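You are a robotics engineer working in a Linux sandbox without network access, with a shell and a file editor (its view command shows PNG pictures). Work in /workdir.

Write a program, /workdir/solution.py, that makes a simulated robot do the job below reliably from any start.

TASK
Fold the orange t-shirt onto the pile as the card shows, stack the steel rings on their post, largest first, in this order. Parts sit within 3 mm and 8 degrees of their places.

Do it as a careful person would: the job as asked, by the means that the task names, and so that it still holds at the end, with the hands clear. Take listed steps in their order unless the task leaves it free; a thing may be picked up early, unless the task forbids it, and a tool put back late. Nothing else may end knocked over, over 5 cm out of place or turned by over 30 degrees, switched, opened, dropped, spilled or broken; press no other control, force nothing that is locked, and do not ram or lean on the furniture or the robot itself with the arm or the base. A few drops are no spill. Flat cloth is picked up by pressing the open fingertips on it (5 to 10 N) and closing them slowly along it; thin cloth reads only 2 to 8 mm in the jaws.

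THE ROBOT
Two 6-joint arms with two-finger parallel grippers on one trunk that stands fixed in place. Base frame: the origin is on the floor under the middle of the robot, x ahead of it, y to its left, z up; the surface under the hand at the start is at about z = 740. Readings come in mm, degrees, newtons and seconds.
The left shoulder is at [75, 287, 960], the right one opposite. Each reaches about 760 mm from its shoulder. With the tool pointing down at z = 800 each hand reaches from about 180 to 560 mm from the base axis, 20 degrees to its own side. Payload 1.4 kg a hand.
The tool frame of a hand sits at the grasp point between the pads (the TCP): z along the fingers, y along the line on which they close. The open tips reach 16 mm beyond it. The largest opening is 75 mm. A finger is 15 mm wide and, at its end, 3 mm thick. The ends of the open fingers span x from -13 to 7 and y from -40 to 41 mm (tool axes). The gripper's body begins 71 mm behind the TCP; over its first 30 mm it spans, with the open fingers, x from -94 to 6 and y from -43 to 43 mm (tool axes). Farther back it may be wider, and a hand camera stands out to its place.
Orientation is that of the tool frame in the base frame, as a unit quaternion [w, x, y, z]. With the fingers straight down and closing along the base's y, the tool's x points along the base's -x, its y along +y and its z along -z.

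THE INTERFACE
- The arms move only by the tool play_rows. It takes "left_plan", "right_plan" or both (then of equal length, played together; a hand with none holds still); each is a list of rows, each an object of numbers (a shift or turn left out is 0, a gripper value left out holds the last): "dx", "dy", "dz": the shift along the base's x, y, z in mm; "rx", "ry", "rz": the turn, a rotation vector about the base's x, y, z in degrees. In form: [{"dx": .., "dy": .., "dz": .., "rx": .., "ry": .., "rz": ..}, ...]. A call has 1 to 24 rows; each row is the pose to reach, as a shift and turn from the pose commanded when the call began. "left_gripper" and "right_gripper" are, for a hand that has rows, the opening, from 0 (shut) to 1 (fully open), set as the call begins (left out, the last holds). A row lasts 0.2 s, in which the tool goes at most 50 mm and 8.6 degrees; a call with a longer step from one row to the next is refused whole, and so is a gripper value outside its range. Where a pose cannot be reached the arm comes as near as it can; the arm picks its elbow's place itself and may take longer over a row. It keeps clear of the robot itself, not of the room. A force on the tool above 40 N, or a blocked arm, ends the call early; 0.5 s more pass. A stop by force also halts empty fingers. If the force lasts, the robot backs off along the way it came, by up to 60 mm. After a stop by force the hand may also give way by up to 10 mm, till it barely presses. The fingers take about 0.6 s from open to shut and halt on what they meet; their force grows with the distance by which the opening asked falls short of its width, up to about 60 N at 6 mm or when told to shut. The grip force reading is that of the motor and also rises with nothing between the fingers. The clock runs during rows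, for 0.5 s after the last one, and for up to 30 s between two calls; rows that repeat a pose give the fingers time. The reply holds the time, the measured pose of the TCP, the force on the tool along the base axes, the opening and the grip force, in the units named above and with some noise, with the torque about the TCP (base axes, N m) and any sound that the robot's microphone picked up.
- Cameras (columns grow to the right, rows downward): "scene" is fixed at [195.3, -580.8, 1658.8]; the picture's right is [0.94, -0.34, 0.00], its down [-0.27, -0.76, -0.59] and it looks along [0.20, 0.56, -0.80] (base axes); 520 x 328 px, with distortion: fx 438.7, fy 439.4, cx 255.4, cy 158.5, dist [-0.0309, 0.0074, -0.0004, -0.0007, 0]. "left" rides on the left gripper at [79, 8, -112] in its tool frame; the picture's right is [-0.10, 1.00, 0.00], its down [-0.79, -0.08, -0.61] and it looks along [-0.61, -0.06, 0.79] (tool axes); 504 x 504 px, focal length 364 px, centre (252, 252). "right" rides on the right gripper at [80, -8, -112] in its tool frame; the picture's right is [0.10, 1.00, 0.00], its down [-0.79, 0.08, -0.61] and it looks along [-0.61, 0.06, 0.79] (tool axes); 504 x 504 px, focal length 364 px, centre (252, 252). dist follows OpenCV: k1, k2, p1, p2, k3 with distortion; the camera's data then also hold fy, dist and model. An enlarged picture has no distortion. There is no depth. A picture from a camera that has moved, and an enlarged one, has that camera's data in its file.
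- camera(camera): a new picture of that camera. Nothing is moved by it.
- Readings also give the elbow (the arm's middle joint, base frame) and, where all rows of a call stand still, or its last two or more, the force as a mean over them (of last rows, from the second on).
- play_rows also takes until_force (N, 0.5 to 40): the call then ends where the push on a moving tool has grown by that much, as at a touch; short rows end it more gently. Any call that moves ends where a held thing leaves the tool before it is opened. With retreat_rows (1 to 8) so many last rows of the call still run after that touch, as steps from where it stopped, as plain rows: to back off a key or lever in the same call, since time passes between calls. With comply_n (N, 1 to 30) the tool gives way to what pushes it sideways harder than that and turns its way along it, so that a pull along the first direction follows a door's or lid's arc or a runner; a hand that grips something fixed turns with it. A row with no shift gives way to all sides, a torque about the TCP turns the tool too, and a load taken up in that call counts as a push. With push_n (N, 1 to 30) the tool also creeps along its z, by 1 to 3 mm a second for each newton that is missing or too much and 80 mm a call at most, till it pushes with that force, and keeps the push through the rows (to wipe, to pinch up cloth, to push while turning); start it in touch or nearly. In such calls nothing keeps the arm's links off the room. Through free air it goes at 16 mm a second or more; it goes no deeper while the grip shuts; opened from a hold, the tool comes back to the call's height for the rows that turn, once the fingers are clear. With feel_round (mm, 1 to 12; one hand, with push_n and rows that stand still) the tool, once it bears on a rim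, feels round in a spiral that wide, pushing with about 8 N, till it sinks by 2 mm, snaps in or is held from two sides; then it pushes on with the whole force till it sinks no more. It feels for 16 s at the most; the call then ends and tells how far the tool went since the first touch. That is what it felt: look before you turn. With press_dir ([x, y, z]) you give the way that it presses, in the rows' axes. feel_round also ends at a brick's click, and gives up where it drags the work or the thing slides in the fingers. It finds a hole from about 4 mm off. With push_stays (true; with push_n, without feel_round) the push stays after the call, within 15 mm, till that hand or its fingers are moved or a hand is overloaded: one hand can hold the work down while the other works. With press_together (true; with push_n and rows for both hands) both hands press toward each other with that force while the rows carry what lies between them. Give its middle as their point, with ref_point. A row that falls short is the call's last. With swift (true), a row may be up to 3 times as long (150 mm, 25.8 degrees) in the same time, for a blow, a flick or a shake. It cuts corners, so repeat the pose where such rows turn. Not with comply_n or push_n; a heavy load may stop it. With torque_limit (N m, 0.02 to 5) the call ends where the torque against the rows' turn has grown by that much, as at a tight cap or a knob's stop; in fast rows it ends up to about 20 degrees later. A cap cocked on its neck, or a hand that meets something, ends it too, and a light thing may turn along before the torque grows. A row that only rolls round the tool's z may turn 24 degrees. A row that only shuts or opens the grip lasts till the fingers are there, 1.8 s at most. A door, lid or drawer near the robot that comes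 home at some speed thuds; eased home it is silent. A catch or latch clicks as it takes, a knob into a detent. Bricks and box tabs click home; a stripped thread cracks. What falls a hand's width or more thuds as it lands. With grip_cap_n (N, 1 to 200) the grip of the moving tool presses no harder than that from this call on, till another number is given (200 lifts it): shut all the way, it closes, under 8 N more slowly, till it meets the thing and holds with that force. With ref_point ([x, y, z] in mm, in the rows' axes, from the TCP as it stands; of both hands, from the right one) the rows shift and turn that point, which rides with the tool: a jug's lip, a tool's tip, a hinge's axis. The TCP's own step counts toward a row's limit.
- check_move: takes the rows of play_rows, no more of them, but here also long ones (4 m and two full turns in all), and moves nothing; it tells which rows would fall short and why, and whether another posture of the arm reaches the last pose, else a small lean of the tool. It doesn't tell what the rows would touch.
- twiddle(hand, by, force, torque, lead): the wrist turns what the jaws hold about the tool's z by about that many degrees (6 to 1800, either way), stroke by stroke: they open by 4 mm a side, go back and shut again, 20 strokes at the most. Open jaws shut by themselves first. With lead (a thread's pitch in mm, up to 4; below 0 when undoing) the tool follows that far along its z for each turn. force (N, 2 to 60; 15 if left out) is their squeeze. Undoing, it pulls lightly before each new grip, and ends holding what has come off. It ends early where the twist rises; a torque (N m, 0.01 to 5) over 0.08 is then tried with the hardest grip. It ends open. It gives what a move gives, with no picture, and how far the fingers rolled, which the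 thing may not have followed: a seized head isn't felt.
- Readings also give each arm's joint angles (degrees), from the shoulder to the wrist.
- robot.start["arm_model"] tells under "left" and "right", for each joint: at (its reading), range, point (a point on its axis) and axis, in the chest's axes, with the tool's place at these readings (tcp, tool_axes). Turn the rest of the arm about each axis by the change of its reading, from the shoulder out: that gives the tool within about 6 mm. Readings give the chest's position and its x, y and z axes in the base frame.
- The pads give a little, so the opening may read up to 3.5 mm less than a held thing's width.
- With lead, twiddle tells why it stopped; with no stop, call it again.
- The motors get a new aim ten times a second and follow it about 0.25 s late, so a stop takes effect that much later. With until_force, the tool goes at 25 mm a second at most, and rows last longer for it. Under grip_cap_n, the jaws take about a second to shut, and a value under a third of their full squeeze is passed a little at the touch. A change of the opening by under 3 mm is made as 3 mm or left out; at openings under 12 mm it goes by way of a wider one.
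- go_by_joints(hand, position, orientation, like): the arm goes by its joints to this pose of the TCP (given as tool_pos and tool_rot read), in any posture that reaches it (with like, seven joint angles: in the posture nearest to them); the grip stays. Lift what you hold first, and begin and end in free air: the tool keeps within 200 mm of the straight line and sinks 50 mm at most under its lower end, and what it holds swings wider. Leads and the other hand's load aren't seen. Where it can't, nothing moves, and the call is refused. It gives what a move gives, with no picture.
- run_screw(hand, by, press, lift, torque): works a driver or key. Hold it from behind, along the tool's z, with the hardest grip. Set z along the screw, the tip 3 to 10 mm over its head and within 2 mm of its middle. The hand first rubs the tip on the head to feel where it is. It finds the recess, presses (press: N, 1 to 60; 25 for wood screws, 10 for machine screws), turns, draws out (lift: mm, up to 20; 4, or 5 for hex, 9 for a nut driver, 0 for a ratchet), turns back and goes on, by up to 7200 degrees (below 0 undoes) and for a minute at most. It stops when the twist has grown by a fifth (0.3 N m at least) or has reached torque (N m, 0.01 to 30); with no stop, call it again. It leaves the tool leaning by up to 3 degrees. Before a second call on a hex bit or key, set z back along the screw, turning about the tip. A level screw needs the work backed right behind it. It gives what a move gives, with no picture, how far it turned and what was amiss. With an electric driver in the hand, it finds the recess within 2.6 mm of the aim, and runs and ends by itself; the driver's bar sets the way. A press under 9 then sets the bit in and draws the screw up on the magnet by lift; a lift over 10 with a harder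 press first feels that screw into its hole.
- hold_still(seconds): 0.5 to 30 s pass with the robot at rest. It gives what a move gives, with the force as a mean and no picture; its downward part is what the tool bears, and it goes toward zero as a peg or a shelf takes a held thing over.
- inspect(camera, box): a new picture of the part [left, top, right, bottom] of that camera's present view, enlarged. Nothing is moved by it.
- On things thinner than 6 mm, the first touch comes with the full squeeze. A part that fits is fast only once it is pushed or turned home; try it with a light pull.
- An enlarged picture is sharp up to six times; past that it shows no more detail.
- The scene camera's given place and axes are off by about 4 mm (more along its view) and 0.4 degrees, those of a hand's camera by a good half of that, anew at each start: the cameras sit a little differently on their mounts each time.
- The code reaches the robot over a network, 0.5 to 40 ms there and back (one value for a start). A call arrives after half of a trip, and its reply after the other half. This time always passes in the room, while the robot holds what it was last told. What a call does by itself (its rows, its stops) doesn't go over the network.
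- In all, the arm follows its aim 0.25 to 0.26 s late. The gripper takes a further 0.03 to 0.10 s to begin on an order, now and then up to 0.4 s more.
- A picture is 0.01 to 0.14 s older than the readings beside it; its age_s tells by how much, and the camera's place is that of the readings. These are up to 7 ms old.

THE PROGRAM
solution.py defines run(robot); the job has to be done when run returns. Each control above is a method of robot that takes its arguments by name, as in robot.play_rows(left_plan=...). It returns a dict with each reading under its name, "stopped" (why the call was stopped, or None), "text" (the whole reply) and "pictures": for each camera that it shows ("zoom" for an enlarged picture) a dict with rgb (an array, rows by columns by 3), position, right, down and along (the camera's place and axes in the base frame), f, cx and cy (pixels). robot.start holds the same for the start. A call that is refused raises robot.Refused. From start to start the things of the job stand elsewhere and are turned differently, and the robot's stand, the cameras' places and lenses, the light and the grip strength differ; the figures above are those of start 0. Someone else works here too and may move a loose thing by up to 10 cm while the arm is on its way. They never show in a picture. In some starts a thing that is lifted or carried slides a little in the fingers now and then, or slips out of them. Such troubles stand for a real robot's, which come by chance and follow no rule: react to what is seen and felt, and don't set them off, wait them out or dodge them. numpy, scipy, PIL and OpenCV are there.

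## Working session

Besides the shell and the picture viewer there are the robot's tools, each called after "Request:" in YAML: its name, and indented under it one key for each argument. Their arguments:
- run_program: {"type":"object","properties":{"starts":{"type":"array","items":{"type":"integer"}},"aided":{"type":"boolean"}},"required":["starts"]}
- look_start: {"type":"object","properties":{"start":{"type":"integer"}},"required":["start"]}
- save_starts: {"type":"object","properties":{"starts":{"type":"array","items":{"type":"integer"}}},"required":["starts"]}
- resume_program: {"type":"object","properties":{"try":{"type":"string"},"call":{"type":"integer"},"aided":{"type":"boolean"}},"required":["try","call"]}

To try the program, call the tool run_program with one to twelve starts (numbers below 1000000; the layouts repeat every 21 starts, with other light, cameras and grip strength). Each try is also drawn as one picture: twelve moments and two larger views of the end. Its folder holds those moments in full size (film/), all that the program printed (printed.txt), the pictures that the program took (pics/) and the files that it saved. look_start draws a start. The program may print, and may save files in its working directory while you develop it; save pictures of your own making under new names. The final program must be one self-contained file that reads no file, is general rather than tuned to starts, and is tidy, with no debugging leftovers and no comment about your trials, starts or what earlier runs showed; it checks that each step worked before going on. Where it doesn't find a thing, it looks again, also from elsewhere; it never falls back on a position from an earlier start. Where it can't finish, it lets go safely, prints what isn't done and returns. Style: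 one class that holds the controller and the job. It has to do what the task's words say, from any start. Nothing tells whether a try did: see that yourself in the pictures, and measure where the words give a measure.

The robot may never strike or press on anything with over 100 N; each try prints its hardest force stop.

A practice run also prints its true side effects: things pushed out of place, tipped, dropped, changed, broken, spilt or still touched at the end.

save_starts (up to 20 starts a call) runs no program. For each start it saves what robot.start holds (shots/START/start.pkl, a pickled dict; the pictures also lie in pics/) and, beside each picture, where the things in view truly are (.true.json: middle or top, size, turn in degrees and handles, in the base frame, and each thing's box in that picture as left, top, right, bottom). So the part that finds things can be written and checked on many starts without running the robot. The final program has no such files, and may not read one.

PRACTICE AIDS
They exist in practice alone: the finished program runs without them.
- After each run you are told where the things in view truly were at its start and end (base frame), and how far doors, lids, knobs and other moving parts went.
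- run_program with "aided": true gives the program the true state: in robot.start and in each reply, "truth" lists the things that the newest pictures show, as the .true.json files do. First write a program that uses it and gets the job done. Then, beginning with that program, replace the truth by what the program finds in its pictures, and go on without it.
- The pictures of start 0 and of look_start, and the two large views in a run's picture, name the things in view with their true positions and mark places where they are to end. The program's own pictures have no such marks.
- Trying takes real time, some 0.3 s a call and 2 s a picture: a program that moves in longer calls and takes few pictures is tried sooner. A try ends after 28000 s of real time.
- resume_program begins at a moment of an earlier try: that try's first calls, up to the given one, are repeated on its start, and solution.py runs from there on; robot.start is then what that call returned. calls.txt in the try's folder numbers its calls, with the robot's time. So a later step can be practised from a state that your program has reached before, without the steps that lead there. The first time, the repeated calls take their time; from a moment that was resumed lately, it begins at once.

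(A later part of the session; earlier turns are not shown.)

```bash
cd /workdir && cat src/00_head.py src/10_motion.py src/20_sight.py src/30_cloth_sight.py
```

```text
"""Folds the t-shirt onto the pile, then stacks the rings on their post."""
import cv2
import numpy as np
from scipy.optimize import least_squares
from scipy.spatial.transform import Rotation

HANDS = ('left', 'right')
SIDE = {'left': 1, 'right': -1}
JOINTS = [0, 1, 3, 4, 5, 6]
ROW = ('dx', 'dy', 'dz', 'rx', 'ry', 'rz')
TABLE = 740.0
OPEN = 75.0
TIP = np.array([-3.0, 0.0, 16.0])
TCP = FREE = np.zeros(3)
UP = np.array([0.0, 0.0, 1.0])
STIFFNESS = np.array([1400, 1400, 1400, 170, 170, 170])
SLIDING = 0.4
EVEN = (1.0, 1.0, 2.0)
LEVEL = (2.5, 0.6, 2.0)

HALF_SHIRT = np.array([[0, 0], [0, 166.5], [265, 166.5], [249, 205], [343, 257], [411, 144],
                       [438, 68], [450, 54], [440, 36], [435, 18], [434, 0]])
SHIRT = np.vstack([HALF_SHIRT, (HALF_SHIRT * [1, -1])[-2:0:-1]])
LENGTH, CUFF, SLANT = 450.0, np.array([296.0, 231.0]), 29.0
STRIP, GRIP_IN = np.array([440.0, 180.0]), 25.0
BOX = np.array([[-0.5, -0.5], [-0.5, 0.5], [0.5, 0.5], [0.5, -0.5]])
PILE, PILE_TOP, PRINT_BACK = np.array([220.0, 180.0]), TABLE + 42, 12.0

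RINGS = (58.0, 49.0, 40.0, 31.0)
HOLE, THICK = 12.0, 12.0
PLATE, PLATE_TOP, POST = 63.6, TABLE + 8, 63.5
TALL, CARRY = TABLE + 80, TABLE + 120
LEANS = (0, 14, 22, 30, 38, 46, 52)
CLOSE_UP = (85, 0, 420, 335)


def vec(*values):
    return np.array(values, float)


def unit(v):
    return np.asarray(v, float) / np.linalg.norm(v)


def turn(degrees):
    """Rotation matrix of a rotation vector given in degrees."""
    return cv2.Rodrigues(np.radians(np.asarray(degrees, float)))[0]


def turn_of(matrix):
    return np.degrees(Rotation.from_matrix(matrix).as_rotvec())


def attitude(yaw, tilt=0.0, pitch=0.0):
    """Tool pointing down, pitched about its closing line, tilted along it, then yawed."""
    return turn([0, 0, yaw]) @ turn([tilt, 0, 0]) @ turn([0, -pitch, 0]) @ np.diag([-1.0, 1, -1])


def heading(v):
    return np.degrees(np.arctan2(v[1], v[0]))


def flat(v):
    return vec(v[0], v[1], 0)


def apart(a, b):
    """Distance as seen from above."""
    return np.linalg.norm(a[..., :2] - b[..., :2], axis=-1)


class Unfinished(Exception):
    pass


class Job:
    def __init__(self, robot):
        self.robot = robot
        self.state = dict(robot.start)
        chest = vec(*robot.start['chest position'])
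        self.arms = {}
        for hand in HANDS:
            m = robot.start['arm_model'][hand]
            self.arms[hand] = dict(
                at=np.array(m['at'])[JOINTS], range=np.array(m['range'], float)[JOINTS],
                points=np.array(m['point'])[JOINTS] + chest,
                axes=np.array([unit(m['axis'][i]) for i in JOINTS]), tcp=m['tcp'] + chest,
                rot=Rotation.from_matrix(np.array(m['tool_axes']).T).as_matrix())
        self.sent = {hand: self.joints(hand) for hand in HANDS}
        self.goal = {hand: self.joints(hand) for hand in HANDS}
        self.lag = {hand: vec(0.38, 1.1, 0.55, 1.0, 0.85, 0.85) for hand in HANDS}
        self.load = {hand: FREE for hand in HANDS}
        self.loose, self.missed = [], []
        self.bend = 35
        self.skew = self.shirt = self.pile = self.plate = self.post = None

    # ------------------------------------------------------------------- arms

    def call(self, name, **arguments):
        reply = getattr(self.robot, name)(**arguments)
        self.state.update(reply)
        return reply

    def joints(self, hand):
        """The joint readings, made to agree with the steadier reading of the tool's place."""
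        q = np.array(self.state[hand + '_joint angles'], float)[JOINTS]
        tcp, _, points, axes = self.chain(hand, q)
        jac = np.radians(np.cross(axes, tcp - points).T)
        return q + np.linalg.solve(jac.T @ jac + np.eye(6), jac.T @ (self.state[hand + '_tool_pos'] - tcp))

    def opening(self, hand):
        return self.state[hand + '_opening']

    def chain(self, hand, q):
        """TCP, tool axes, and a point on and the direction of every joint axis."""
        arm = self.arms[hand]
        rot, shift, points, axes = np.eye(3), np.zeros(3), [], []
        for point, axis, angle in zip(arm['points'], arm['axes'], q - arm['at']):
            points.append(rot @ point + shift)
            axes.append(rot @ axis)
            step = turn(axis * angle)
            shift = shift + rot @ (point - step @ point)
            rot = rot @ step
        return rot @ arm['tcp'] + shift, rot @ arm['rot'], np.array(points), np.array(axes)

    def pose(self, hand, q=None, point=TIP):
        tcp, rot = self.chain(hand, self.joints(hand) if q is None else q)[:2]
        return tcp + rot @ point, rot

    def aim(self, hand, point=TIP):
        return self.pose(hand, self.goal[hand], point)

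    def bearing(self, hand, place):
        return heading(place - self.arms[hand]['points'][0])

    def solve(self, hand, place, rot, q, point=TIP, give=EVEN):
        """Joints that put a point of the tool at a place, as nearly in the attitude as they can.

        give weighs a miss about the tool's x, y and z."""
        low, high = (self.arms[hand]['range'] + [3, -3]).T
        low[2], low[4], high[4] = self.bend, 18, 162
        q = np.clip(q, low, high)
        weight = 12 * np.array(give)[:, None] * rot.T
        for _ in range(60):
            tcp, now, points, axes = self.chain(hand, q)
            at = tcp + now @ point
            miss = np.r_[place - at, weight @ cv2.Rodrigues(rot @ now.T)[0].ravel()]
            jac = np.vstack([np.cross(axes, at - points).T, weight @ axes.T])
            free = np.ones(6, bool)
            for _ in range(3):
                j = jac * free
                step = np.degrees(np.linalg.solve(j.T @ j + 4 * np.eye(6), j.T @ miss))
                stuck = ((q <= low) & (step < 0)) | ((q >= high) & (step > 0))
                if not stuck.any():
                    break
                free &= ~stuck
            size = np.abs(step).max()
            q = np.clip(q + step * min(1, 12 / max(size, 1e-9)), low, high)
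            if size < 0.01:
                break
        return q

    def reach(self, hand, place, rot, point=TIP, give=EVEN):
        """Joints for a pose, sought from the arm's plain posture."""
        bearing = self.bearing(hand, place)
        roll = (heading(rot[:, 1]) - 90 - bearing + 180) % 360 - 180
        seed = vec(-SIDE[hand] * bearing, 30, 85, 60, 90, SIDE[hand] * np.clip(roll, -110, 110))
        return self.solve(hand, place, rot, seed, point, give)

    def can_reach(self, hand, place, rot, bend=36):
        """Whether the hand gets to a pose with its elbow still bent by this much."""
        q = self.reach(hand, place, rot)
        at, now = self.pose(hand, q)
        return q[2] > bend and max(np.linalg.norm(at - place), np.linalg.norm(turn_of(now @ rot.T))) < 1

    @staticmethod
    def friction(q):
        """How far each joint's command must lead for it to move down, and up."""
        lift = max(q[1], -10)
        return (-vec(0.35, 0.65 + 0.024 * lift, 1.0, 1.05, 0.85, 0.9),
                vec(0.35, 0.9 + 0.008 * lift, 0.75, 1.05, 0.85, 0.9))

    def sag(self, hand, q, force):
        """How far each soft joint's command must lead for the fingertips to push with a force."""
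        tcp, rot, points, axes = self.chain(hand, q)
        return np.cross(axes, tcp + rot @ TIP - points) @ force / STIFFNESS

    def shift(self, hand, start, end):
        """The row that takes the tool from one set of joints to another."""
        (a, ra), (b, rb) = self.chain(hand, start)[:2], self.chain(hand, end)[:2]
        return np.r_[b - a, turn_of(rb @ ra.T)]

    def split(self, start, end):
        """Joint commands from one to another, for each hand, in steps that a row can take."""
        moves = [self.shift(hand, start[hand], end[hand]) for hand in end]
        if all(np.linalg.norm(m[:3]) < 49 and np.linalg.norm(m[3:]) < 8.4 for m in moves):
            return [end]
        middle = {hand: (start[hand] + end[hand]) / 2 for hand in end}
        return self.split(start, middle) + self.split(middle, end)

    def send(self, rows, width=None):
        """Plays joint commands, a list for each hand. False if the call was stopped."""
        steps = [self.sent]
        for step in zip(*rows.values()):
            steps += self.split(steps[-1], dict(zip(rows, step)))
        grips = {} if width is None else {
            hand + '_gripper': float(np.clip(width / OPEN, 0, 1)) for hand in rows}
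        for first in range(1, len(steps), 24):
            part = steps[first:first + 24]
            plans = {hand + '_plan': [dict(zip(ROW, map(float, self.shift(hand, self.sent[hand], step[hand]))))
                                      for step in part] for hand in rows}
            reply = self.call('play_rows', **plans, **grips)
            self.sent = dict(self.sent, **part[-1])
            if reply['stopped'] or 'hand out of reach' in reply['text']:
                for hand in rows:
                    q = self.goal[hand] = self.joints(hand)
                    self.load[hand] = FREE
                    self.sent[hand] = q if reply['stopped'] else q + np.clip(self.sent[hand] - q, *self.friction(q))
                return False
        return True

    def drive(self, goals, width=None, hold=0, force=FREE):
        """Moves through joint goals, leading each joint by its friction and by its share of a force."""
        rows = {}
        for hand, way in goals.items():
            q = self.joints(hand)
            lead, rows[hand] = self.sent[hand] - q - self.sag(hand, q, self.load[hand]), []
            low, high = (self.arms[hand]['range'] + [0.3, -0.3]).T
            for goal in way:
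                lead = np.clip(lead + 8 * (goal - q), *self.friction(goal))
                rows[hand].append(np.clip(goal + lead + self.sag(hand, goal, force), low, high))
                q = goal
            rows[hand] += rows[hand][-1:] * hold
            self.goal[hand], self.load[hand] = way[-1], force
        return self.send(rows, width)

    def follow(self, paths, width=None, hold=0, point=TIP, give=EVEN, force=FREE):
        """Takes a point of each tool through its list of poses, one to a row."""
        goals = {}
        for hand, poses in paths.items():
            q, goals[hand] = self.goal[hand], []
            for place, rot in poses:
                q = self.solve(hand, place, rot, q, point, give)
                goals[hand].append(q)
        return self.drive(goals, width, hold, force)

    def move(self, targets, width=None, pace=40, point=TIP, **options):
        """Straight to a pose for each hand; an attitude of None keeps the present one."""
        ends = {}
        for hand, (place, rot) in targets.items():
            start, now = self.aim(hand, point)
            ends[hand] = start, now, place - start, turn_of((now if rot is None else rot) @ now.T)
        n = int(np.ceil(max(max(np.linalg.norm(way) / pace, np.linalg.norm(swing) / 7.5, 1)
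                            for _, _, way, swing in ends.values())))
        paths = {hand: [(start + way * k / n, turn(swing * k / n) @ now) for k in range(1, n + 1)]
                 for hand, (start, now, way, swing) in ends.items()}
        return self.follow(paths, width, point=point, **options)

    def move_by(self, hands, way, width=None, **options):
        return self.move({hand: (self.aim(hand)[0] + way, None) for hand in hands}, width, **options)

    def travel(self, targets, width=None, hold=0, point=TIP, give=EVEN):
        """Goes through free air by the joints, never sinking below the lower end of the way."""
        ends = {hand: (self.goal[hand], self.reach(hand, place, rot, point, give))
                for hand, (place, rot) in targets.items()}
        n = int(np.ceil(max(max(np.linalg.norm(self.shift(hand, a, b)[:3]) / 40,
                                np.abs(b - a).max() / 7, 1) for hand, (a, b) in ends.items())))
        goals = {hand: [] for hand in ends}
        for hand, (start, end) in ends.items():
            low, high = self.pose(hand, start)[0][2], self.pose(hand, end)[0][2]
            for k in range(1, n):
                q = start + (end - start) * k / n
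                at, now = self.pose(hand, q)
                at[2] = low + (high - low) * k / n
                goals[hand].append(self.solve(hand, at, now, q))
            goals[hand].append(end)
        self.drive(goals, width, hold)
        astray = [hand for hand, (_, end) in ends.items()
                  if np.linalg.norm(self.shift(hand, self.joints(hand), end)[:3]) > 12]
        for hand in astray:
            self.sent[hand] = self.sent[hand] - self.goal[hand] + self.joints(hand)
        return not astray or self.drive({hand: [ends[hand][1]] for hand in astray}, width, hold)

    def alight(self, hands):
        """Backs off and comes down to the goal again.

        Each joint then arrives from the same side every time, and stops short by a known lag."""
        rows, sides = {}, {}
        for hand in hands:
            goal, (place, rot) = self.goal[hand], self.aim(hand)
            up = self.solve(hand, place + 28 * UP, rot, goal) - goal
            sides[hand] = np.where(up < -0.01, -1, 1)
            back = sides[hand] * np.maximum(np.abs(up), (2, 6.3, 5, 5, 4.2, 4.2))
            rows[hand] = [goal - sides[hand] * self.lag[hand] + back * k / 3 for k in (3, 3, 2, 1, 0, 0)]
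        done = self.send(rows)
        for hand in hands:
            seen = sides[hand] * (self.joints(hand) - self.sent[hand])
            self.lag[hand] += 0.7 * np.clip(seen - self.lag[hand], -0.8, 0.8) * done
        return done

    def miss(self, hand):
        """How far the fingertips are from their goal."""
        return self.pose(hand)[0] - self.aim(hand)[0]

    def settle(self, hands, within=2.0, tries=2):
        """Corrects, in free air, what the soft joints have left of the last move."""
        for _ in range(tries):
            off = [hand for hand in hands if np.linalg.norm(self.miss(hand)) > within]
            if not off or not self.alight(off):
                break

    def nudge(self, hand, way, pace=5):
        """Goes on from where the tool has got to, with the joints' lag left as it is."""
        q, (place, rot) = self.joints(hand), self.pose(hand)
        n = int(np.ceil(np.linalg.norm(way) / pace + 1e-6))
        goals = [self.solve(hand, place + way * min(k / n, 1), rot, q) for k in range(1, n + 2)]
        self.goal[hand] = goals[-1]
        return self.send({hand: [self.sent[hand] + goal - q for goal in goals]})

    def grip(self, hands, width, rows=1):
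        return self.send({hand: [self.sent[hand]] * rows for hand in hands}, width)

    def rise(self, hand, height=CARRY):
        """Goes straight up to a height, if it is lower."""
        if self.aim(hand)[0][2] < height - 5:
            self.move({hand: (flat(self.aim(hand)[0]) + height * UP, None)}, pace=25)

    def park(self, hand):
        place = vec(270, 330 * SIDE[hand], 960)
        if np.linalg.norm(self.aim(hand)[0] - place) > 20:
            self.travel({hand: (place, attitude(0))})

    def at_level(self, hand, place):
        """A place, raised or lowered to where the fingertips are."""
        return flat(place) + self.pose(hand)[0][2] * UP

    def touch_down(self, targets, force, give=EVEN):
        """Lowers the fingertips onto a surface about here, till they bear on it with about this force."""
        self.follow({hand: [(place + height * UP, rot) for height in (20, 12, 6)]
                     for hand, (place, rot) in targets.items()}, give=give)
        for _ in range(7):
            done = self.follow({hand: [(self.at_level(hand, place) - depth * UP, rot) for depth in (1, 3)]
                                for hand, (place, rot) in targets.items()}, hold=1, give=give, force=-force * UP)
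            if not done:
                break
            yields = {hand: (apart(place, self.arms[hand]['points'][0]) / 283) ** 2
                      for hand, (place, _) in targets.items()}
            targets = {hand: target for hand, target in targets.items() if self.state[hand + '_force'][2] < force + 7
                       and 3 - self.miss(hand)[2] > 0.45 * (3 + force * yields[hand])}
            if not targets:
                break
        return done

    # --------------------------------------------------------------- pictures

    def look(self, camera, box=None):
        """A picture with its camera's place; the box, if given, is enlarged."""
        if box is None:
            picture = self.call('camera', camera=camera)['pictures'][camera]
        else:
            box = [int(side) for side in box]
            picture = self.call('inspect', camera=camera, box=box)['pictures']['zoom']
        pivot = self.state.get(camera + '_tool_pos', picture['position'])
        return dict(rgb=np.asarray(picture['rgb'], np.float32), eye=vec(*picture['position']),
                    axes=np.column_stack([picture[k] for k in ('right', 'down', 'along')]),
                    f=picture['f'], centre=vec(picture['cx'], picture['cy']) - 0.5,
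                    pivot=vec(*pivot), on_hand=camera in HANDS)

    @staticmethod
    def corrected(view, swing, shift=0):
        """The view of a camera that is truly turned about its pivot, and shifted, by this much."""
        rot = turn(swing)
        return dict(view, axes=rot @ view['axes'],
                    eye=view['pivot'] + shift + rot @ (view['eye'] - view['pivot']))

    @staticmethod
    def project(view, points):
        d = (points - view['eye']) @ view['axes']
        return view['f'] * d[..., :2] / np.maximum(d[..., 2:], 1) + view['centre']

    @staticmethod
    def ground(view, pixels, height):
        """Where the rays through pixels meet a level."""
        flat = (pixels - view['centre']) / view['f']
        rays = np.concatenate([flat, np.ones_like(flat[..., :1])], -1) @ view['axes'].T
        return view['eye'] + rays * (height - view['eye'][2]) / np.minimum(rays[..., 2:], -1e-3)

    @staticmethod
    def sample(image, pixels):
        grid = pixels.astype(np.float32)
        return cv2.remap(image, grid[..., 0], grid[..., 1], cv2.INTER_LINEAR,
                         borderMode=cv2.BORDER_REPLICATE)

    def traced(self, view, points, tangents):
        """Pixels of an outline, and its normals there."""
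        pixels = self.project(view, points)
        along = self.project(view, points + 0.01 * tangents) - pixels
        along /= np.linalg.norm(along, axis=-1, keepdims=True) + 1e-12
        return pixels, along[..., ::-1] * [-1, 1]

    @staticmethod
    def tones(view):
        return np.log(cv2.GaussianBlur(view['rgb'], (0, 0), 0.8) + 25)

    def grain(self, view):
        """The direction of the edge at each pixel, as a doubled angle that fades where there is none."""
        gy, gx = np.gradient(self.tones(view), axis=(0, 1))
        xx, xy, yy = (cv2.GaussianBlur((a * b).sum(2), (0, 0), 0.9)
                      for a, b in ((gx, gx), (gx, gy), (gy, gy)))
        return np.dstack([xx - yy, 2 * xy]) / (xx + yy + 6e-4)[..., None]

    def evidence(self, view, grain, points, tangents):
        """For each of many outlines, how well it lies on edges: from 0 to 1."""
        pixels, normal = self.traced(view, points, tangents)
        seen = self.sample(grain, pixels)
        fit = seen[..., 0] * (normal[..., 0] ** 2 - normal[..., 1] ** 2)
        fit += seen[..., 1] * 2 * normal[..., 0] * normal[..., 1]
        return (fit * ((pixels >= 0) & (pixels < grain.shape[1::-1])).all(-1)).mean(-1)

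    def snap(self, image, outline, start, spread, reaches, least, falling=False):
        """Fits the parameters of an outline to the nearest edges across it.

        Gives them with the share of the outline that ends up on an edge."""
        x = start
        for reach in reaches:
            pixels, normal = outline(x)
            steps = np.arange(-reach - 0.75, reach + 0.8, 0.5)
            cuts = self.sample(image, pixels[:, None] + normal[:, None] * steps[:, None])
            rise = cuts[:, 2:] - cuts[:, :-2]
            power = -rise if falling else np.linalg.norm(rise, axis=-1)
            steps, index = steps[1:-1], np.arange(len(pixels))
            best = np.clip((power / (1 + (steps / reach) ** 2)).argmax(1), 1, len(steps) - 2)
            a, b, c = (power[index, best + k] for k in (-1, 0, 1))
            across = steps[best] + np.clip(0.25 * (a - c) / np.minimum(a - 2 * b + c, -1e-9), -1, 1)
            found = pixels + normal * across[:, None]
            good = (b > least) & ((found > 2) & (found < vec(*image.shape[1::-1]) - 3)).all(1)

            def misses(x):
                off = ((outline(x)[0] - found) * normal).sum(1)[good] / (0.3 + 0.1 * reach)
                return np.r_[np.sign(off) * np.sqrt(np.log1p(off ** 2)), (x - start) / spread]

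            x = least_squares(misses, x, x_scale=spread, max_nfev=15).x
        return x, (np.abs(misses(x)[:-len(x)]) < 1.3).sum() / len(pixels)

    @staticmethod
    def in_sight(view, pixels):
        """Which pixels lie in the picture and clear of the camera's own shut fingers."""
        across, down = np.moveaxis((pixels - view['centre']) / view['f'], -1, 0)
        clear = (np.abs(across) > 0.72 * (down + 0.21)) & (down < 0.38) | (not view['on_hand'])
        return clear & ((pixels >= 2) & (pixels < vec(*view['rgb'].shape[1::-1]) - 3)).all(-1)

    def from_above(self, view, image, height, xs, ys):
        """An image of the view laid on a level, the places of its pixels, and which of them are seen."""
        places = np.dstack(np.meshgrid(np.arange(*xs), np.arange(*ys), [height], indexing='ij'))
        pixels = self.project(view, places)
        return self.sample(image, pixels), places, self.in_sight(view, pixels)

    # ----------------------------------------------------------- seeing cloth

    @staticmethod
    def cloth(view):
        """1 where the picture shows orange cloth, print and all, else 0."""
        red, green, blue = cv2.split(cv2.GaussianBlur(view['rgb'], (0, 0), 0.8))
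        warm = ((red - blue > 0.46 * (red + 10)) & (green > 0.36 * red) & (red > 50)).astype(np.uint8)
        warm = cv2.morphologyEx(warm, cv2.MORPH_OPEN, np.ones((3, 3)))
        outlines = cv2.findContours(warm, cv2.RETR_EXTERNAL, cv2.CHAIN_APPROX_NONE)[0]
        return cv2.drawContours(warm, outlines, -1, 1, cv2.FILLED).astype(np.float32)

    def rim(self, view):
        """The pixels at which the cloth borders on the bare table."""
        cloth = self.cloth(view)
        bare = ((view['rgb'].min(2) > 60) & (cloth == 0)).astype(np.uint8)
        bare = cv2.dilate(cv2.erode(bare, np.ones((3, 3))), np.ones((9, 9)))
        pixels = np.argwhere((cv2.dilate(cloth, np.ones((3, 3))) > cv2.erode(cloth, np.ones((3, 3))))
                             & (bare > 0))[:, ::-1]
        return pixels[self.in_sight(view, pixels)]

    @staticmethod
    def frame(pose):
        """Origin on the table, and axes, of a thing at x, y and yaw."""
        return vec(pose[0], pose[1], TABLE), turn([0, 0, pose[2]])

    def local(self, pose, points):
        origin, axes = self.frame(pose)
        return ((points - origin) @ axes)[..., :2]

    @staticmethod
    def outside(points, outline):
        """How far points lie outside an outline; below zero within it."""
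        sides = np.roll(outline, -1, 0) - outline
        ways = points[:, None] - outline
        ways -= np.clip((ways * sides).sum(-1) / (sides ** 2).sum(-1), 0, 1)[..., None] * sides
        nearest = np.linalg.norm(ways, axis=-1).argmin(1)
        way, side = ways[np.arange(len(points)), nearest], sides[nearest]
        return np.linalg.norm(way, axis=1) * np.sign(side[:, 0] * way[:, 1] - side[:, 1] * way[:, 0])

    def locate(self, view, outline, height):
        """The rough pose at which an outline covers cloth best, and how well it does: up to 1."""
        cloth, places, seen = self.from_above(view, self.cloth(view), height, (0, 900, 4), (-600, 800, 4))
        signs, middle, best = np.float32((2 * cloth - 1) * seen), outline.mean(0), (None, -1)
        for yaw in range(-28, 29, 4):
            rot = turn([0, 0, yaw])[:2, :2]
            corners = np.int32((outline - middle) @ rot.T / 4 + 90.5)[:, ::-1]
            stamp = cv2.fillPoly(np.zeros((181, 181), np.float32), [corners], 1)
            scores = cv2.filter2D(signs, -1, 2 * stamp - cv2.dilate(stamp, np.ones((15, 15))),
                                  borderType=cv2.BORDER_CONSTANT)
            scores /= cv2.dilate(stamp, np.ones((15, 15))).sum()
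            if scores.max() > best[1]:
                place = places.reshape(-1, 3)[scores.argmax(), :2] - rot @ middle
                best = vec(*place, yaw), scores.max()
        return best

    def fit_outline(self, views, outline, height, poses, trust=1.0, known=None):
        """One pose of an outline that suits all views, each of which has shown it at a rough pose.

        Also gives how the first view's camera is truly turned and shifted."""
        rims = []
        for view, pose in zip(views, poses):
            pixels = self.rim(view)
            near = np.abs(self.outside(self.local(pose, self.ground(view, pixels, height)), outline)) < 30
            rims.append(pixels[near][::1 + near.sum() // 200])
        doubts = np.concatenate([np.repeat([3.0 if view['on_hand'] else 0.4, 4.0], 3) for view in views])

        def misses(x, scale):
            off = np.concatenate([
                self.outside(self.local(x, self.ground(self.corrected(view, *skew), pixels, height)), outline)
                for view, pixels, skew in zip(views, rims, x[3:].reshape(-1, 2, 3))])
            return np.r_[np.sign(off) * np.sqrt(np.log1p((off / scale) ** 2)), trust * x[3:] / doubts,
                         [] if known is None else (x[:3] - known) * (3, 3, 15)]

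        x = np.r_[poses[0], 0 * doubts]
        for scale in (15, 5, 2):
            x = least_squares(misses, x, args=[scale], max_nfev=20).x
        return x[:3], x[3:9].reshape(2, 3)

    def fit_box(self, points, yaw, size):
        """Pose and size of the rectangle, about this large and turned by about this yaw, that a rim follows."""
        centre, _, angle = cv2.minAreaRect(np.float32(points[:, :2]))
        pose = vec(*centre, (angle - yaw + 45) % 90 - 45 + yaw)
        x = least_squares(lambda x: np.r_[self.outside(self.local(x, points), BOX * x[3:]), x[3:] - size],
                          np.r_[pose, np.ptp(self.local(pose, points), axis=0)], loss='soft_l1', f_scale=3).x
        return x[:3], x[3:]

    def fit_part(self, view, outline, pose, spot):
        """Where a spot on a flat outline, expected at a pose, lies in a view from close by; or None."""
        points = self.local(pose, self.ground(view, self.rim(view), TABLE + 3))
        points = points[apart(points, spot) < 110][::4]
        if len(points) < 60:
            return None
        shift = min(np.mgrid[-64:65:8, -64:65:8].reshape(2, -1).T,
                    key=lambda shift: np.abs(self.outside(points[::3] - shift, outline)).clip(0, 10).mean())
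        fit = least_squares(
            lambda x: np.r_[self.outside(spot + (points - x[:2] - spot) @ turn([0, 0, x[2]])[:2, :2], outline), x[2]],
            vec(*shift, 0), loss='soft_l1', f_scale=3)
        origin, axes = self.frame(pose)
        return origin + axes[:, :2] @ (spot + fit.x[:2]) if (np.abs(fit.fun) < 7).mean() > 0.7 else None

    def print_in(self, view, height):
        """Pose of the folded shirt whose round print, half of it yellow, is wholly in view; or None."""
        (red, green, blue), cloth = cv2.split(cv2.GaussianBlur(view['rgb'], (0, 0), 0.8)), self.cloth(view) > 0
        if not cloth.any():
            return None
        yellow = (green / (red + 1) > 0.45 + np.median((green / (red + 1))[cloth]) / 2) & (blue < 0.7 * green)
        yellow, places, seen = self.from_above(view, np.float32(yellow & cloth), height, (140, 540), (-480, 100))
        yellow = cv2.morphologyEx(np.float32(yellow * seen > 0.5), cv2.MORPH_OPEN, np.ones((3, 3)))
        middle = places.reshape(-1, 3)[cv2.blur(yellow, (61, 61)).argmax()]
        points = places[(yellow > 0) & (apart(places, middle) < 60), :2]
        if not 1300 < len(points) < 3600:
            return None
        diagonal = np.linalg.eigh(np.cov(points.T))[1][:, 1]
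        return vec(*points.mean(0), (heading(diagonal) + 45) % 180 - 90)
```

```bash
cd /workdir && cat grid.py; ls runs/030_start1692; python3 grid.py 030 t0,t1,t2 9 0.33
```

```text
import sys,glob,cv2,numpy as np,re
# grid.py runprefix names(,) cols scale
ds=sorted(glob.glob(f'runs/{sys.argv[1]}*'),key=lambda d:(d.split('_')[0],int(re.search(r'start(\d+)',d).group(1)))); ims=[]; sc=float(sys.argv[4]); cols=int(sys.argv[3])
for d in ds:
    for n in sys.argv[2].split(','):
        for f in sorted(glob.glob(f'{d}/{n}.png')):
            im=cv2.resize(cv2.imread(f),None,fx=sc,fy=sc,interpolation=cv2.INTER_AREA)
            cv2.putText(im,d[5:].replace('start','')+' '+f.split('/')[-1][:-4],(3,14),0,.45,(0,255,0),1); ims.append(im)
H=max(i.shape[0] for i in ims); W=max(i.shape[1] for i in ims)
ims=[np.pad(i,((0,H-i.shape[0]),(0,W-i.shape[1]),(0,0))) for i in ims]
while len(ims)%cols: ims.append(ims[0]*0)
cv2.imwrite('pics/m.png',np.vstack([np.hstack(ims[i:i+cols]) for i in range(0,len(ims),cols)]))
calls.txt
ck_hem.pkl
ck_turn.pkl
film
film.png
h0.png
h2.png
h3.png
hang.png
hp.png
log.txt
o0.png
o1.png
o2.png
o3.png
o4.png
o5.png
pics
printed.txt
res.png
res2.png
side.png
solution.py
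t0.png
t1.png
t2.png
t3.png
tl.png
tm.png
tp.png
v001_pright.pkl
v002_pright.pkl
v003_pright.pkl
v004_scene.pkl
v005_left.pkl
v006_left.pkl
v007_left.pkl
v008_left.pkl
v009_left.pkl
v010_left.pkl
v011_left.pkl
v012_hleft.pkl
v013_hright.pkl
v014_hleft.pkl
v015_hright.pkl
v016_hleft.pkl
v017_hright.pkl
v018_left.pkl
v019_left.pkl
v020_tleft.pkl
v021_tright.pkl
v022_tleft.pkl
v023_tright.pkl
v024_tscene.pkl
v025_laidleft.pkl
v026_laidright.pkl
v027_resright.pkl
v028_res2right.pkl
```

View /workdir/pics/m.png

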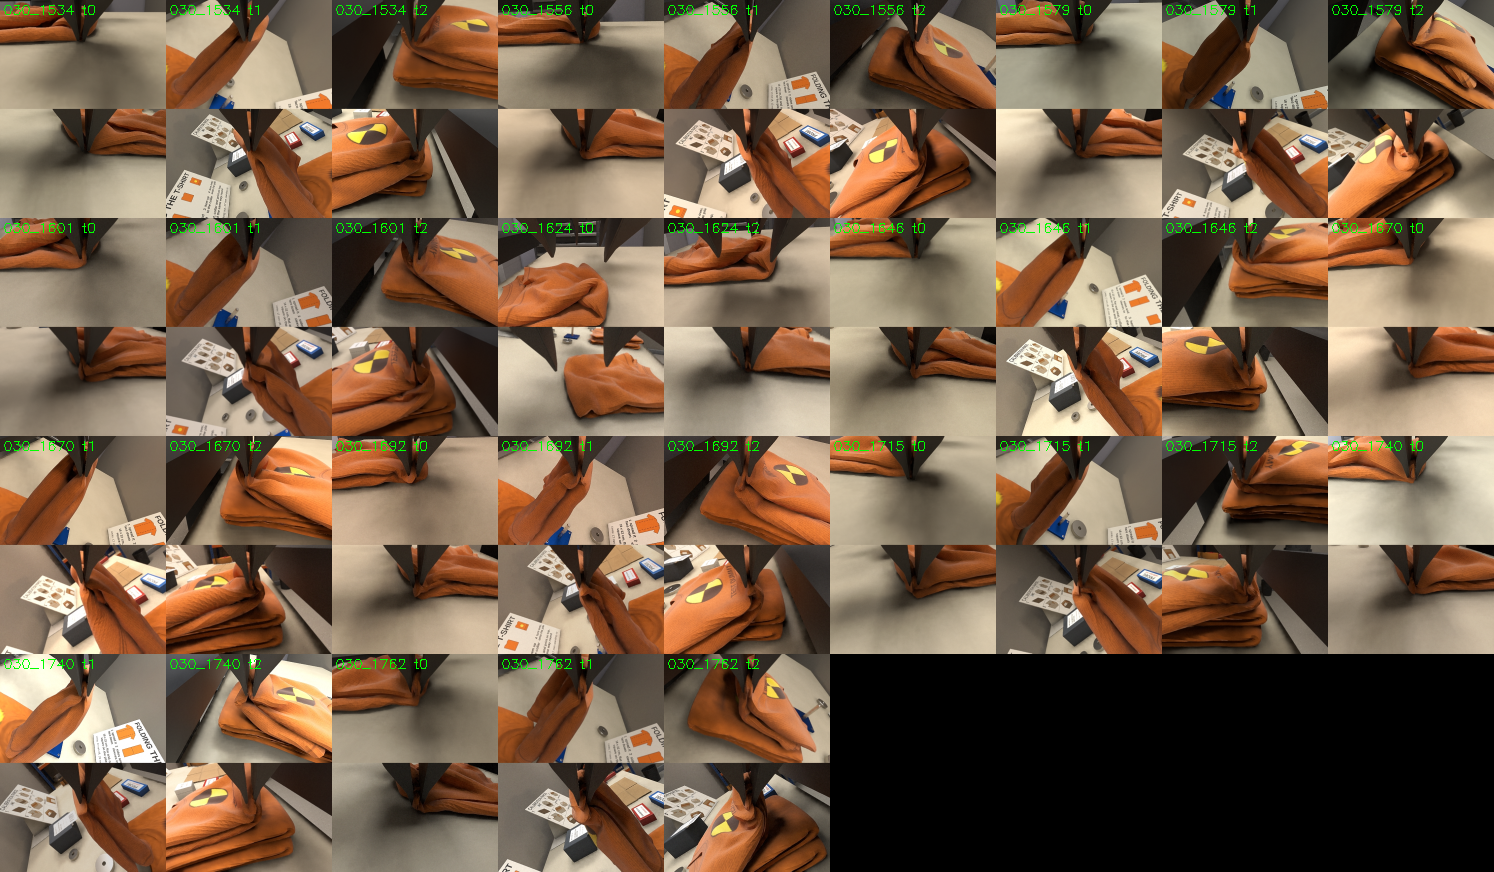

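```bash
cd /workdir && ls -la dev runs | head -80; ls runs | cut -d_ -f1 | uniq -c; for r in 010 011 012 013 014 015 016 018 019 020; do d=$(ls -d runs/${r}_* | head -1); echo "== $d"; grep -n "    def " $d/solution.py | awk '{print $3}' | cut -d'(' -f1 | tail -22 | tr '\n' ' '; echo; done
```

```text
dev:
total 128
drwxr-xr-x  2 agent agent 4096 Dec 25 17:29 .
drwxr-xr-x 14 agent agent 4096 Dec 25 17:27 ..
-rw-r--r--  1 agent agent 2196 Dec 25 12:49 base.py
-rw-r--r--  1 agent agent 6311 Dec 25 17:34 c.py
-rw-r--r--  1 agent agent  457 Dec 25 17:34 c1.py
-rw-r--r--  1 agent agent 1075 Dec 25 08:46 e1.py
-rw-r--r--  1 agent agent 1377 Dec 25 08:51 e2.py
-rw-r--r--  1 agent agent 1414 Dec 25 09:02 e3.py
-rw-r--r--  1 agent agent 3210 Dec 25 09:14 e4.py
-rw-r--r--  1 agent agent 8044 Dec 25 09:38 e5.py
-rw-r--r--  1 agent agent 1354 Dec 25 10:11 e6.py
-rw-r--r--  1 agent agent  609 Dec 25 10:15 e7.py
-rw-r--r--  1 agent agent 1363 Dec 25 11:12 e8.py
-rw-r--r--  1 agent agent 1517 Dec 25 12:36 e9.py
-rw-r--r--  1 agent agent 1077 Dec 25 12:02 f1.py
-rw-r--r--  1 agent agent  951 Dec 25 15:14 k1.py
-rw-r--r--  1 agent agent 5006 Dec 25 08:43 lib.py
-rw-r--r--  1 agent agent 4188 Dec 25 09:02 mot.py
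-rw-r--r--  1 agent agent 1164 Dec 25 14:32 p1.py
-rw-r--r--  1 agent agent 1089 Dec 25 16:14 p2.py
-rw-r--r--  1 agent agent 1307 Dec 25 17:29 p3.py
-rw-r--r--  1 agent agent 3383 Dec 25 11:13 r1.py
-rw-r--r--  1 agent agent 2063 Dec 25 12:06 r2.py
-rw-r--r--  1 agent agent 1206 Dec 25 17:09 s1.py
-rw-r--r--  1 agent agent 2335 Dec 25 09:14 vis.py
-rw-r--r--  1 agent agent 3221 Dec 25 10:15 x.py
-rw-r--r--  1 agent agent 5756 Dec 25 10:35 y.py

runs:
total 736
drwxr-xr-x 184 agent agent 4096 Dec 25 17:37 .
drwxr-xr-x  14 agent agent 4096 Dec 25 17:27 ..
drwxr-xr-x   4 agent agent 4096 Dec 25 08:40 002_start0
drwxr-xr-x   4 agent agent 4096 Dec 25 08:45 003_start0
drwxr-xr-x   4 agent agent 4096 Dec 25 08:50 004_start5
drwxr-xr-x   4 agent agent 4096 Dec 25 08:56 005_start0
drwxr-xr-x   4 agent agent 4096 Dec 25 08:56 005_start12
drwxr-xr-x   4 agent agent 4096 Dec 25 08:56 005_start15
drwxr-xr-x   4 agent agent 4096 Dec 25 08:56 005_start8
drwxr-xr-x   4 agent agent 4096 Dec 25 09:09 006_start14
drwxr-xr-x   4 agent agent 4096 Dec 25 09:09 006_start4
drwxr-xr-x   4 agent agent 4096 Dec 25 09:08 006_start9
drwxr-xr-x   4 agent agent 4096 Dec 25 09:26 007_start114
drwxr-xr-x   4 agent agent 4096 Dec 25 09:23 007_start135
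drwxr-xr-x   4 agent agent 4096 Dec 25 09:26 007_start156
drwxr-xr-x   4 agent agent 4096 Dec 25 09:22 007_start30
drwxr-xr-x   4 agent agent 4096 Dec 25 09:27 007_start51
drwxr-xr-x   4 agent agent 4096 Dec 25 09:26 007_start72
drwxr-xr-x   4 agent agent 4096 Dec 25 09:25 007_start9
drwxr-xr-x   4 agent agent 4096 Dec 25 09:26 007_start93
drwxr-xr-x   4 agent agent 4096 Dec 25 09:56 008_start114
drwxr-xr-x   4 agent agent 4096 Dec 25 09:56 008_start135
drwxr-xr-x   4 agent agent 4096 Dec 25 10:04 008_start156
drwxr-xr-x   4 agent agent 4096 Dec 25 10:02 008_start177
drwxr-xr-x   4 agent agent 4096 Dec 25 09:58 008_start198
drwxr-xr-x   4 agent agent 4096 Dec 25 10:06 008_start219
drwxr-xr-x   4 agent agent 4096 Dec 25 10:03 008_start240
drwxr-xr-x   4 agent agent 4096 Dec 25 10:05 008_start30
drwxr-xr-x   4 agent agent 4096 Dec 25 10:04 008_start51
drwxr-xr-x   4 agent agent 4096 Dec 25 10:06 008_start72
drwxr-xr-x   4 agent agent 4096 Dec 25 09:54 008_start9
drwxr-xr-x   4 agent agent 4096 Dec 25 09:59 008_start93
drwxr-xr-x   4 agent agent 4096 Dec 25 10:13 009_start9
drwxr-xr-x   4 agent agent 4096 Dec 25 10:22 010_start110
drwxr-xr-x   4 agent agent 4096 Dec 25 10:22 010_start132
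drwxr-xr-x   4 agent agent 4096 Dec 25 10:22 010_start154
drwxr-xr-x   4 agent agent 4096 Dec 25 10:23 010_start176
drwxr-xr-x   4 agent agent 4096 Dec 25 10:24 010_start200
drwxr-xr-x   4 agent agent 4096 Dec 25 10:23 010_start21
drwxr-xr-x   4 agent agent 4096 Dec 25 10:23 010_start222
drwxr-xr-x   4 agent agent 4096 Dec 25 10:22 010_start245
drwxr-xr-x   4 agent agent 4096 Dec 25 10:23 010_start43
drwxr-xr-x   4 agent agent 4096 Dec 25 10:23 010_start66
drwxr-xr-x   4 agent agent 4096 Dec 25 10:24 010_start88
drwxr-xr-x   4 agent agent 4096 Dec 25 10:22 010_start9
drwxr-xr-x   4 agent agent 4096 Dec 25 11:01 011_start0
drwxr-xr-x   4 agent agent 4096 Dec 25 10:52 011_start116
drwxr-xr-x   4 agent agent 4096 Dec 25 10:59 011_start133
      1 002
      1 003
      1 004
      4 005
      3 006
      8 007
     12 008
      1 009
     12 010
     12 011
      8 012
     12 013
      4 014
      2 015
      3 016
      8 017
      1 018
     12 019
     12 020
      1 021
     12 022
      1 023
      1 024
     12 025
      1 026
     12 027
     12 028
      1 029
     12 030
== runs/010_start110
move_by travel settle grip call cam zoom tcp truth log check resume f W uv shirt overview reframe peek edge_off flap att 
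== runs/011_start0
f W uv shirt overview reframe peek edge_off flap att overview two pair path logs park shove pinch2 hem2 turnover result side 
== runs/012_start0
shift send resync drive follow move move_by travel settle grip call cam zoom tcp truth log check resume f shot plate sync 
== runs/013_start0
is_stacked stack_ring stack_rings call cam zoom tcp truth log check resume keep look tr survey fit_ring fit_plate sight_hole creep pick_ring touch_down is_stacked 
== runs/014_start133
rise holds pick_ring bring_near sight_post sight_hole step_to thread_ring is_stacked stack_ring stack_rings call cam zoom tcp truth log check resume resync call rec 
== runs/015_start133
ring_near rise holds pick_ring bring_near sight_post sight_hole step_to thread_ring is_stacked stack_ring stack_rings call cam zoom tcp truth log check resume resync rec 
== runs/016_start133
ring_near rise holds pick_ring bring_near sight_post sight_hole step_to thread_ring is_stacked stack_ring stack_rings call cam zoom tcp truth log check resume resync again 
== runs/018_start9
look view corrected project ground sample traced tones grain evidence snap misses from_above call cam zoom tcp truth log check resume ask 
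== runs/019_start252
log check resume T tl keep look snapshot top overview follow_shirt measure edge_near brief touch_down pinch fold_hem turn_over carry let_go pile_view result 
== runs/020_start504
keep look snapshot top overview follow_shirt measure edge_near brief touch_down pinch fold_hem turn_over carry let_go farthest left_behind turn_in pat pile_view result side_view 
```

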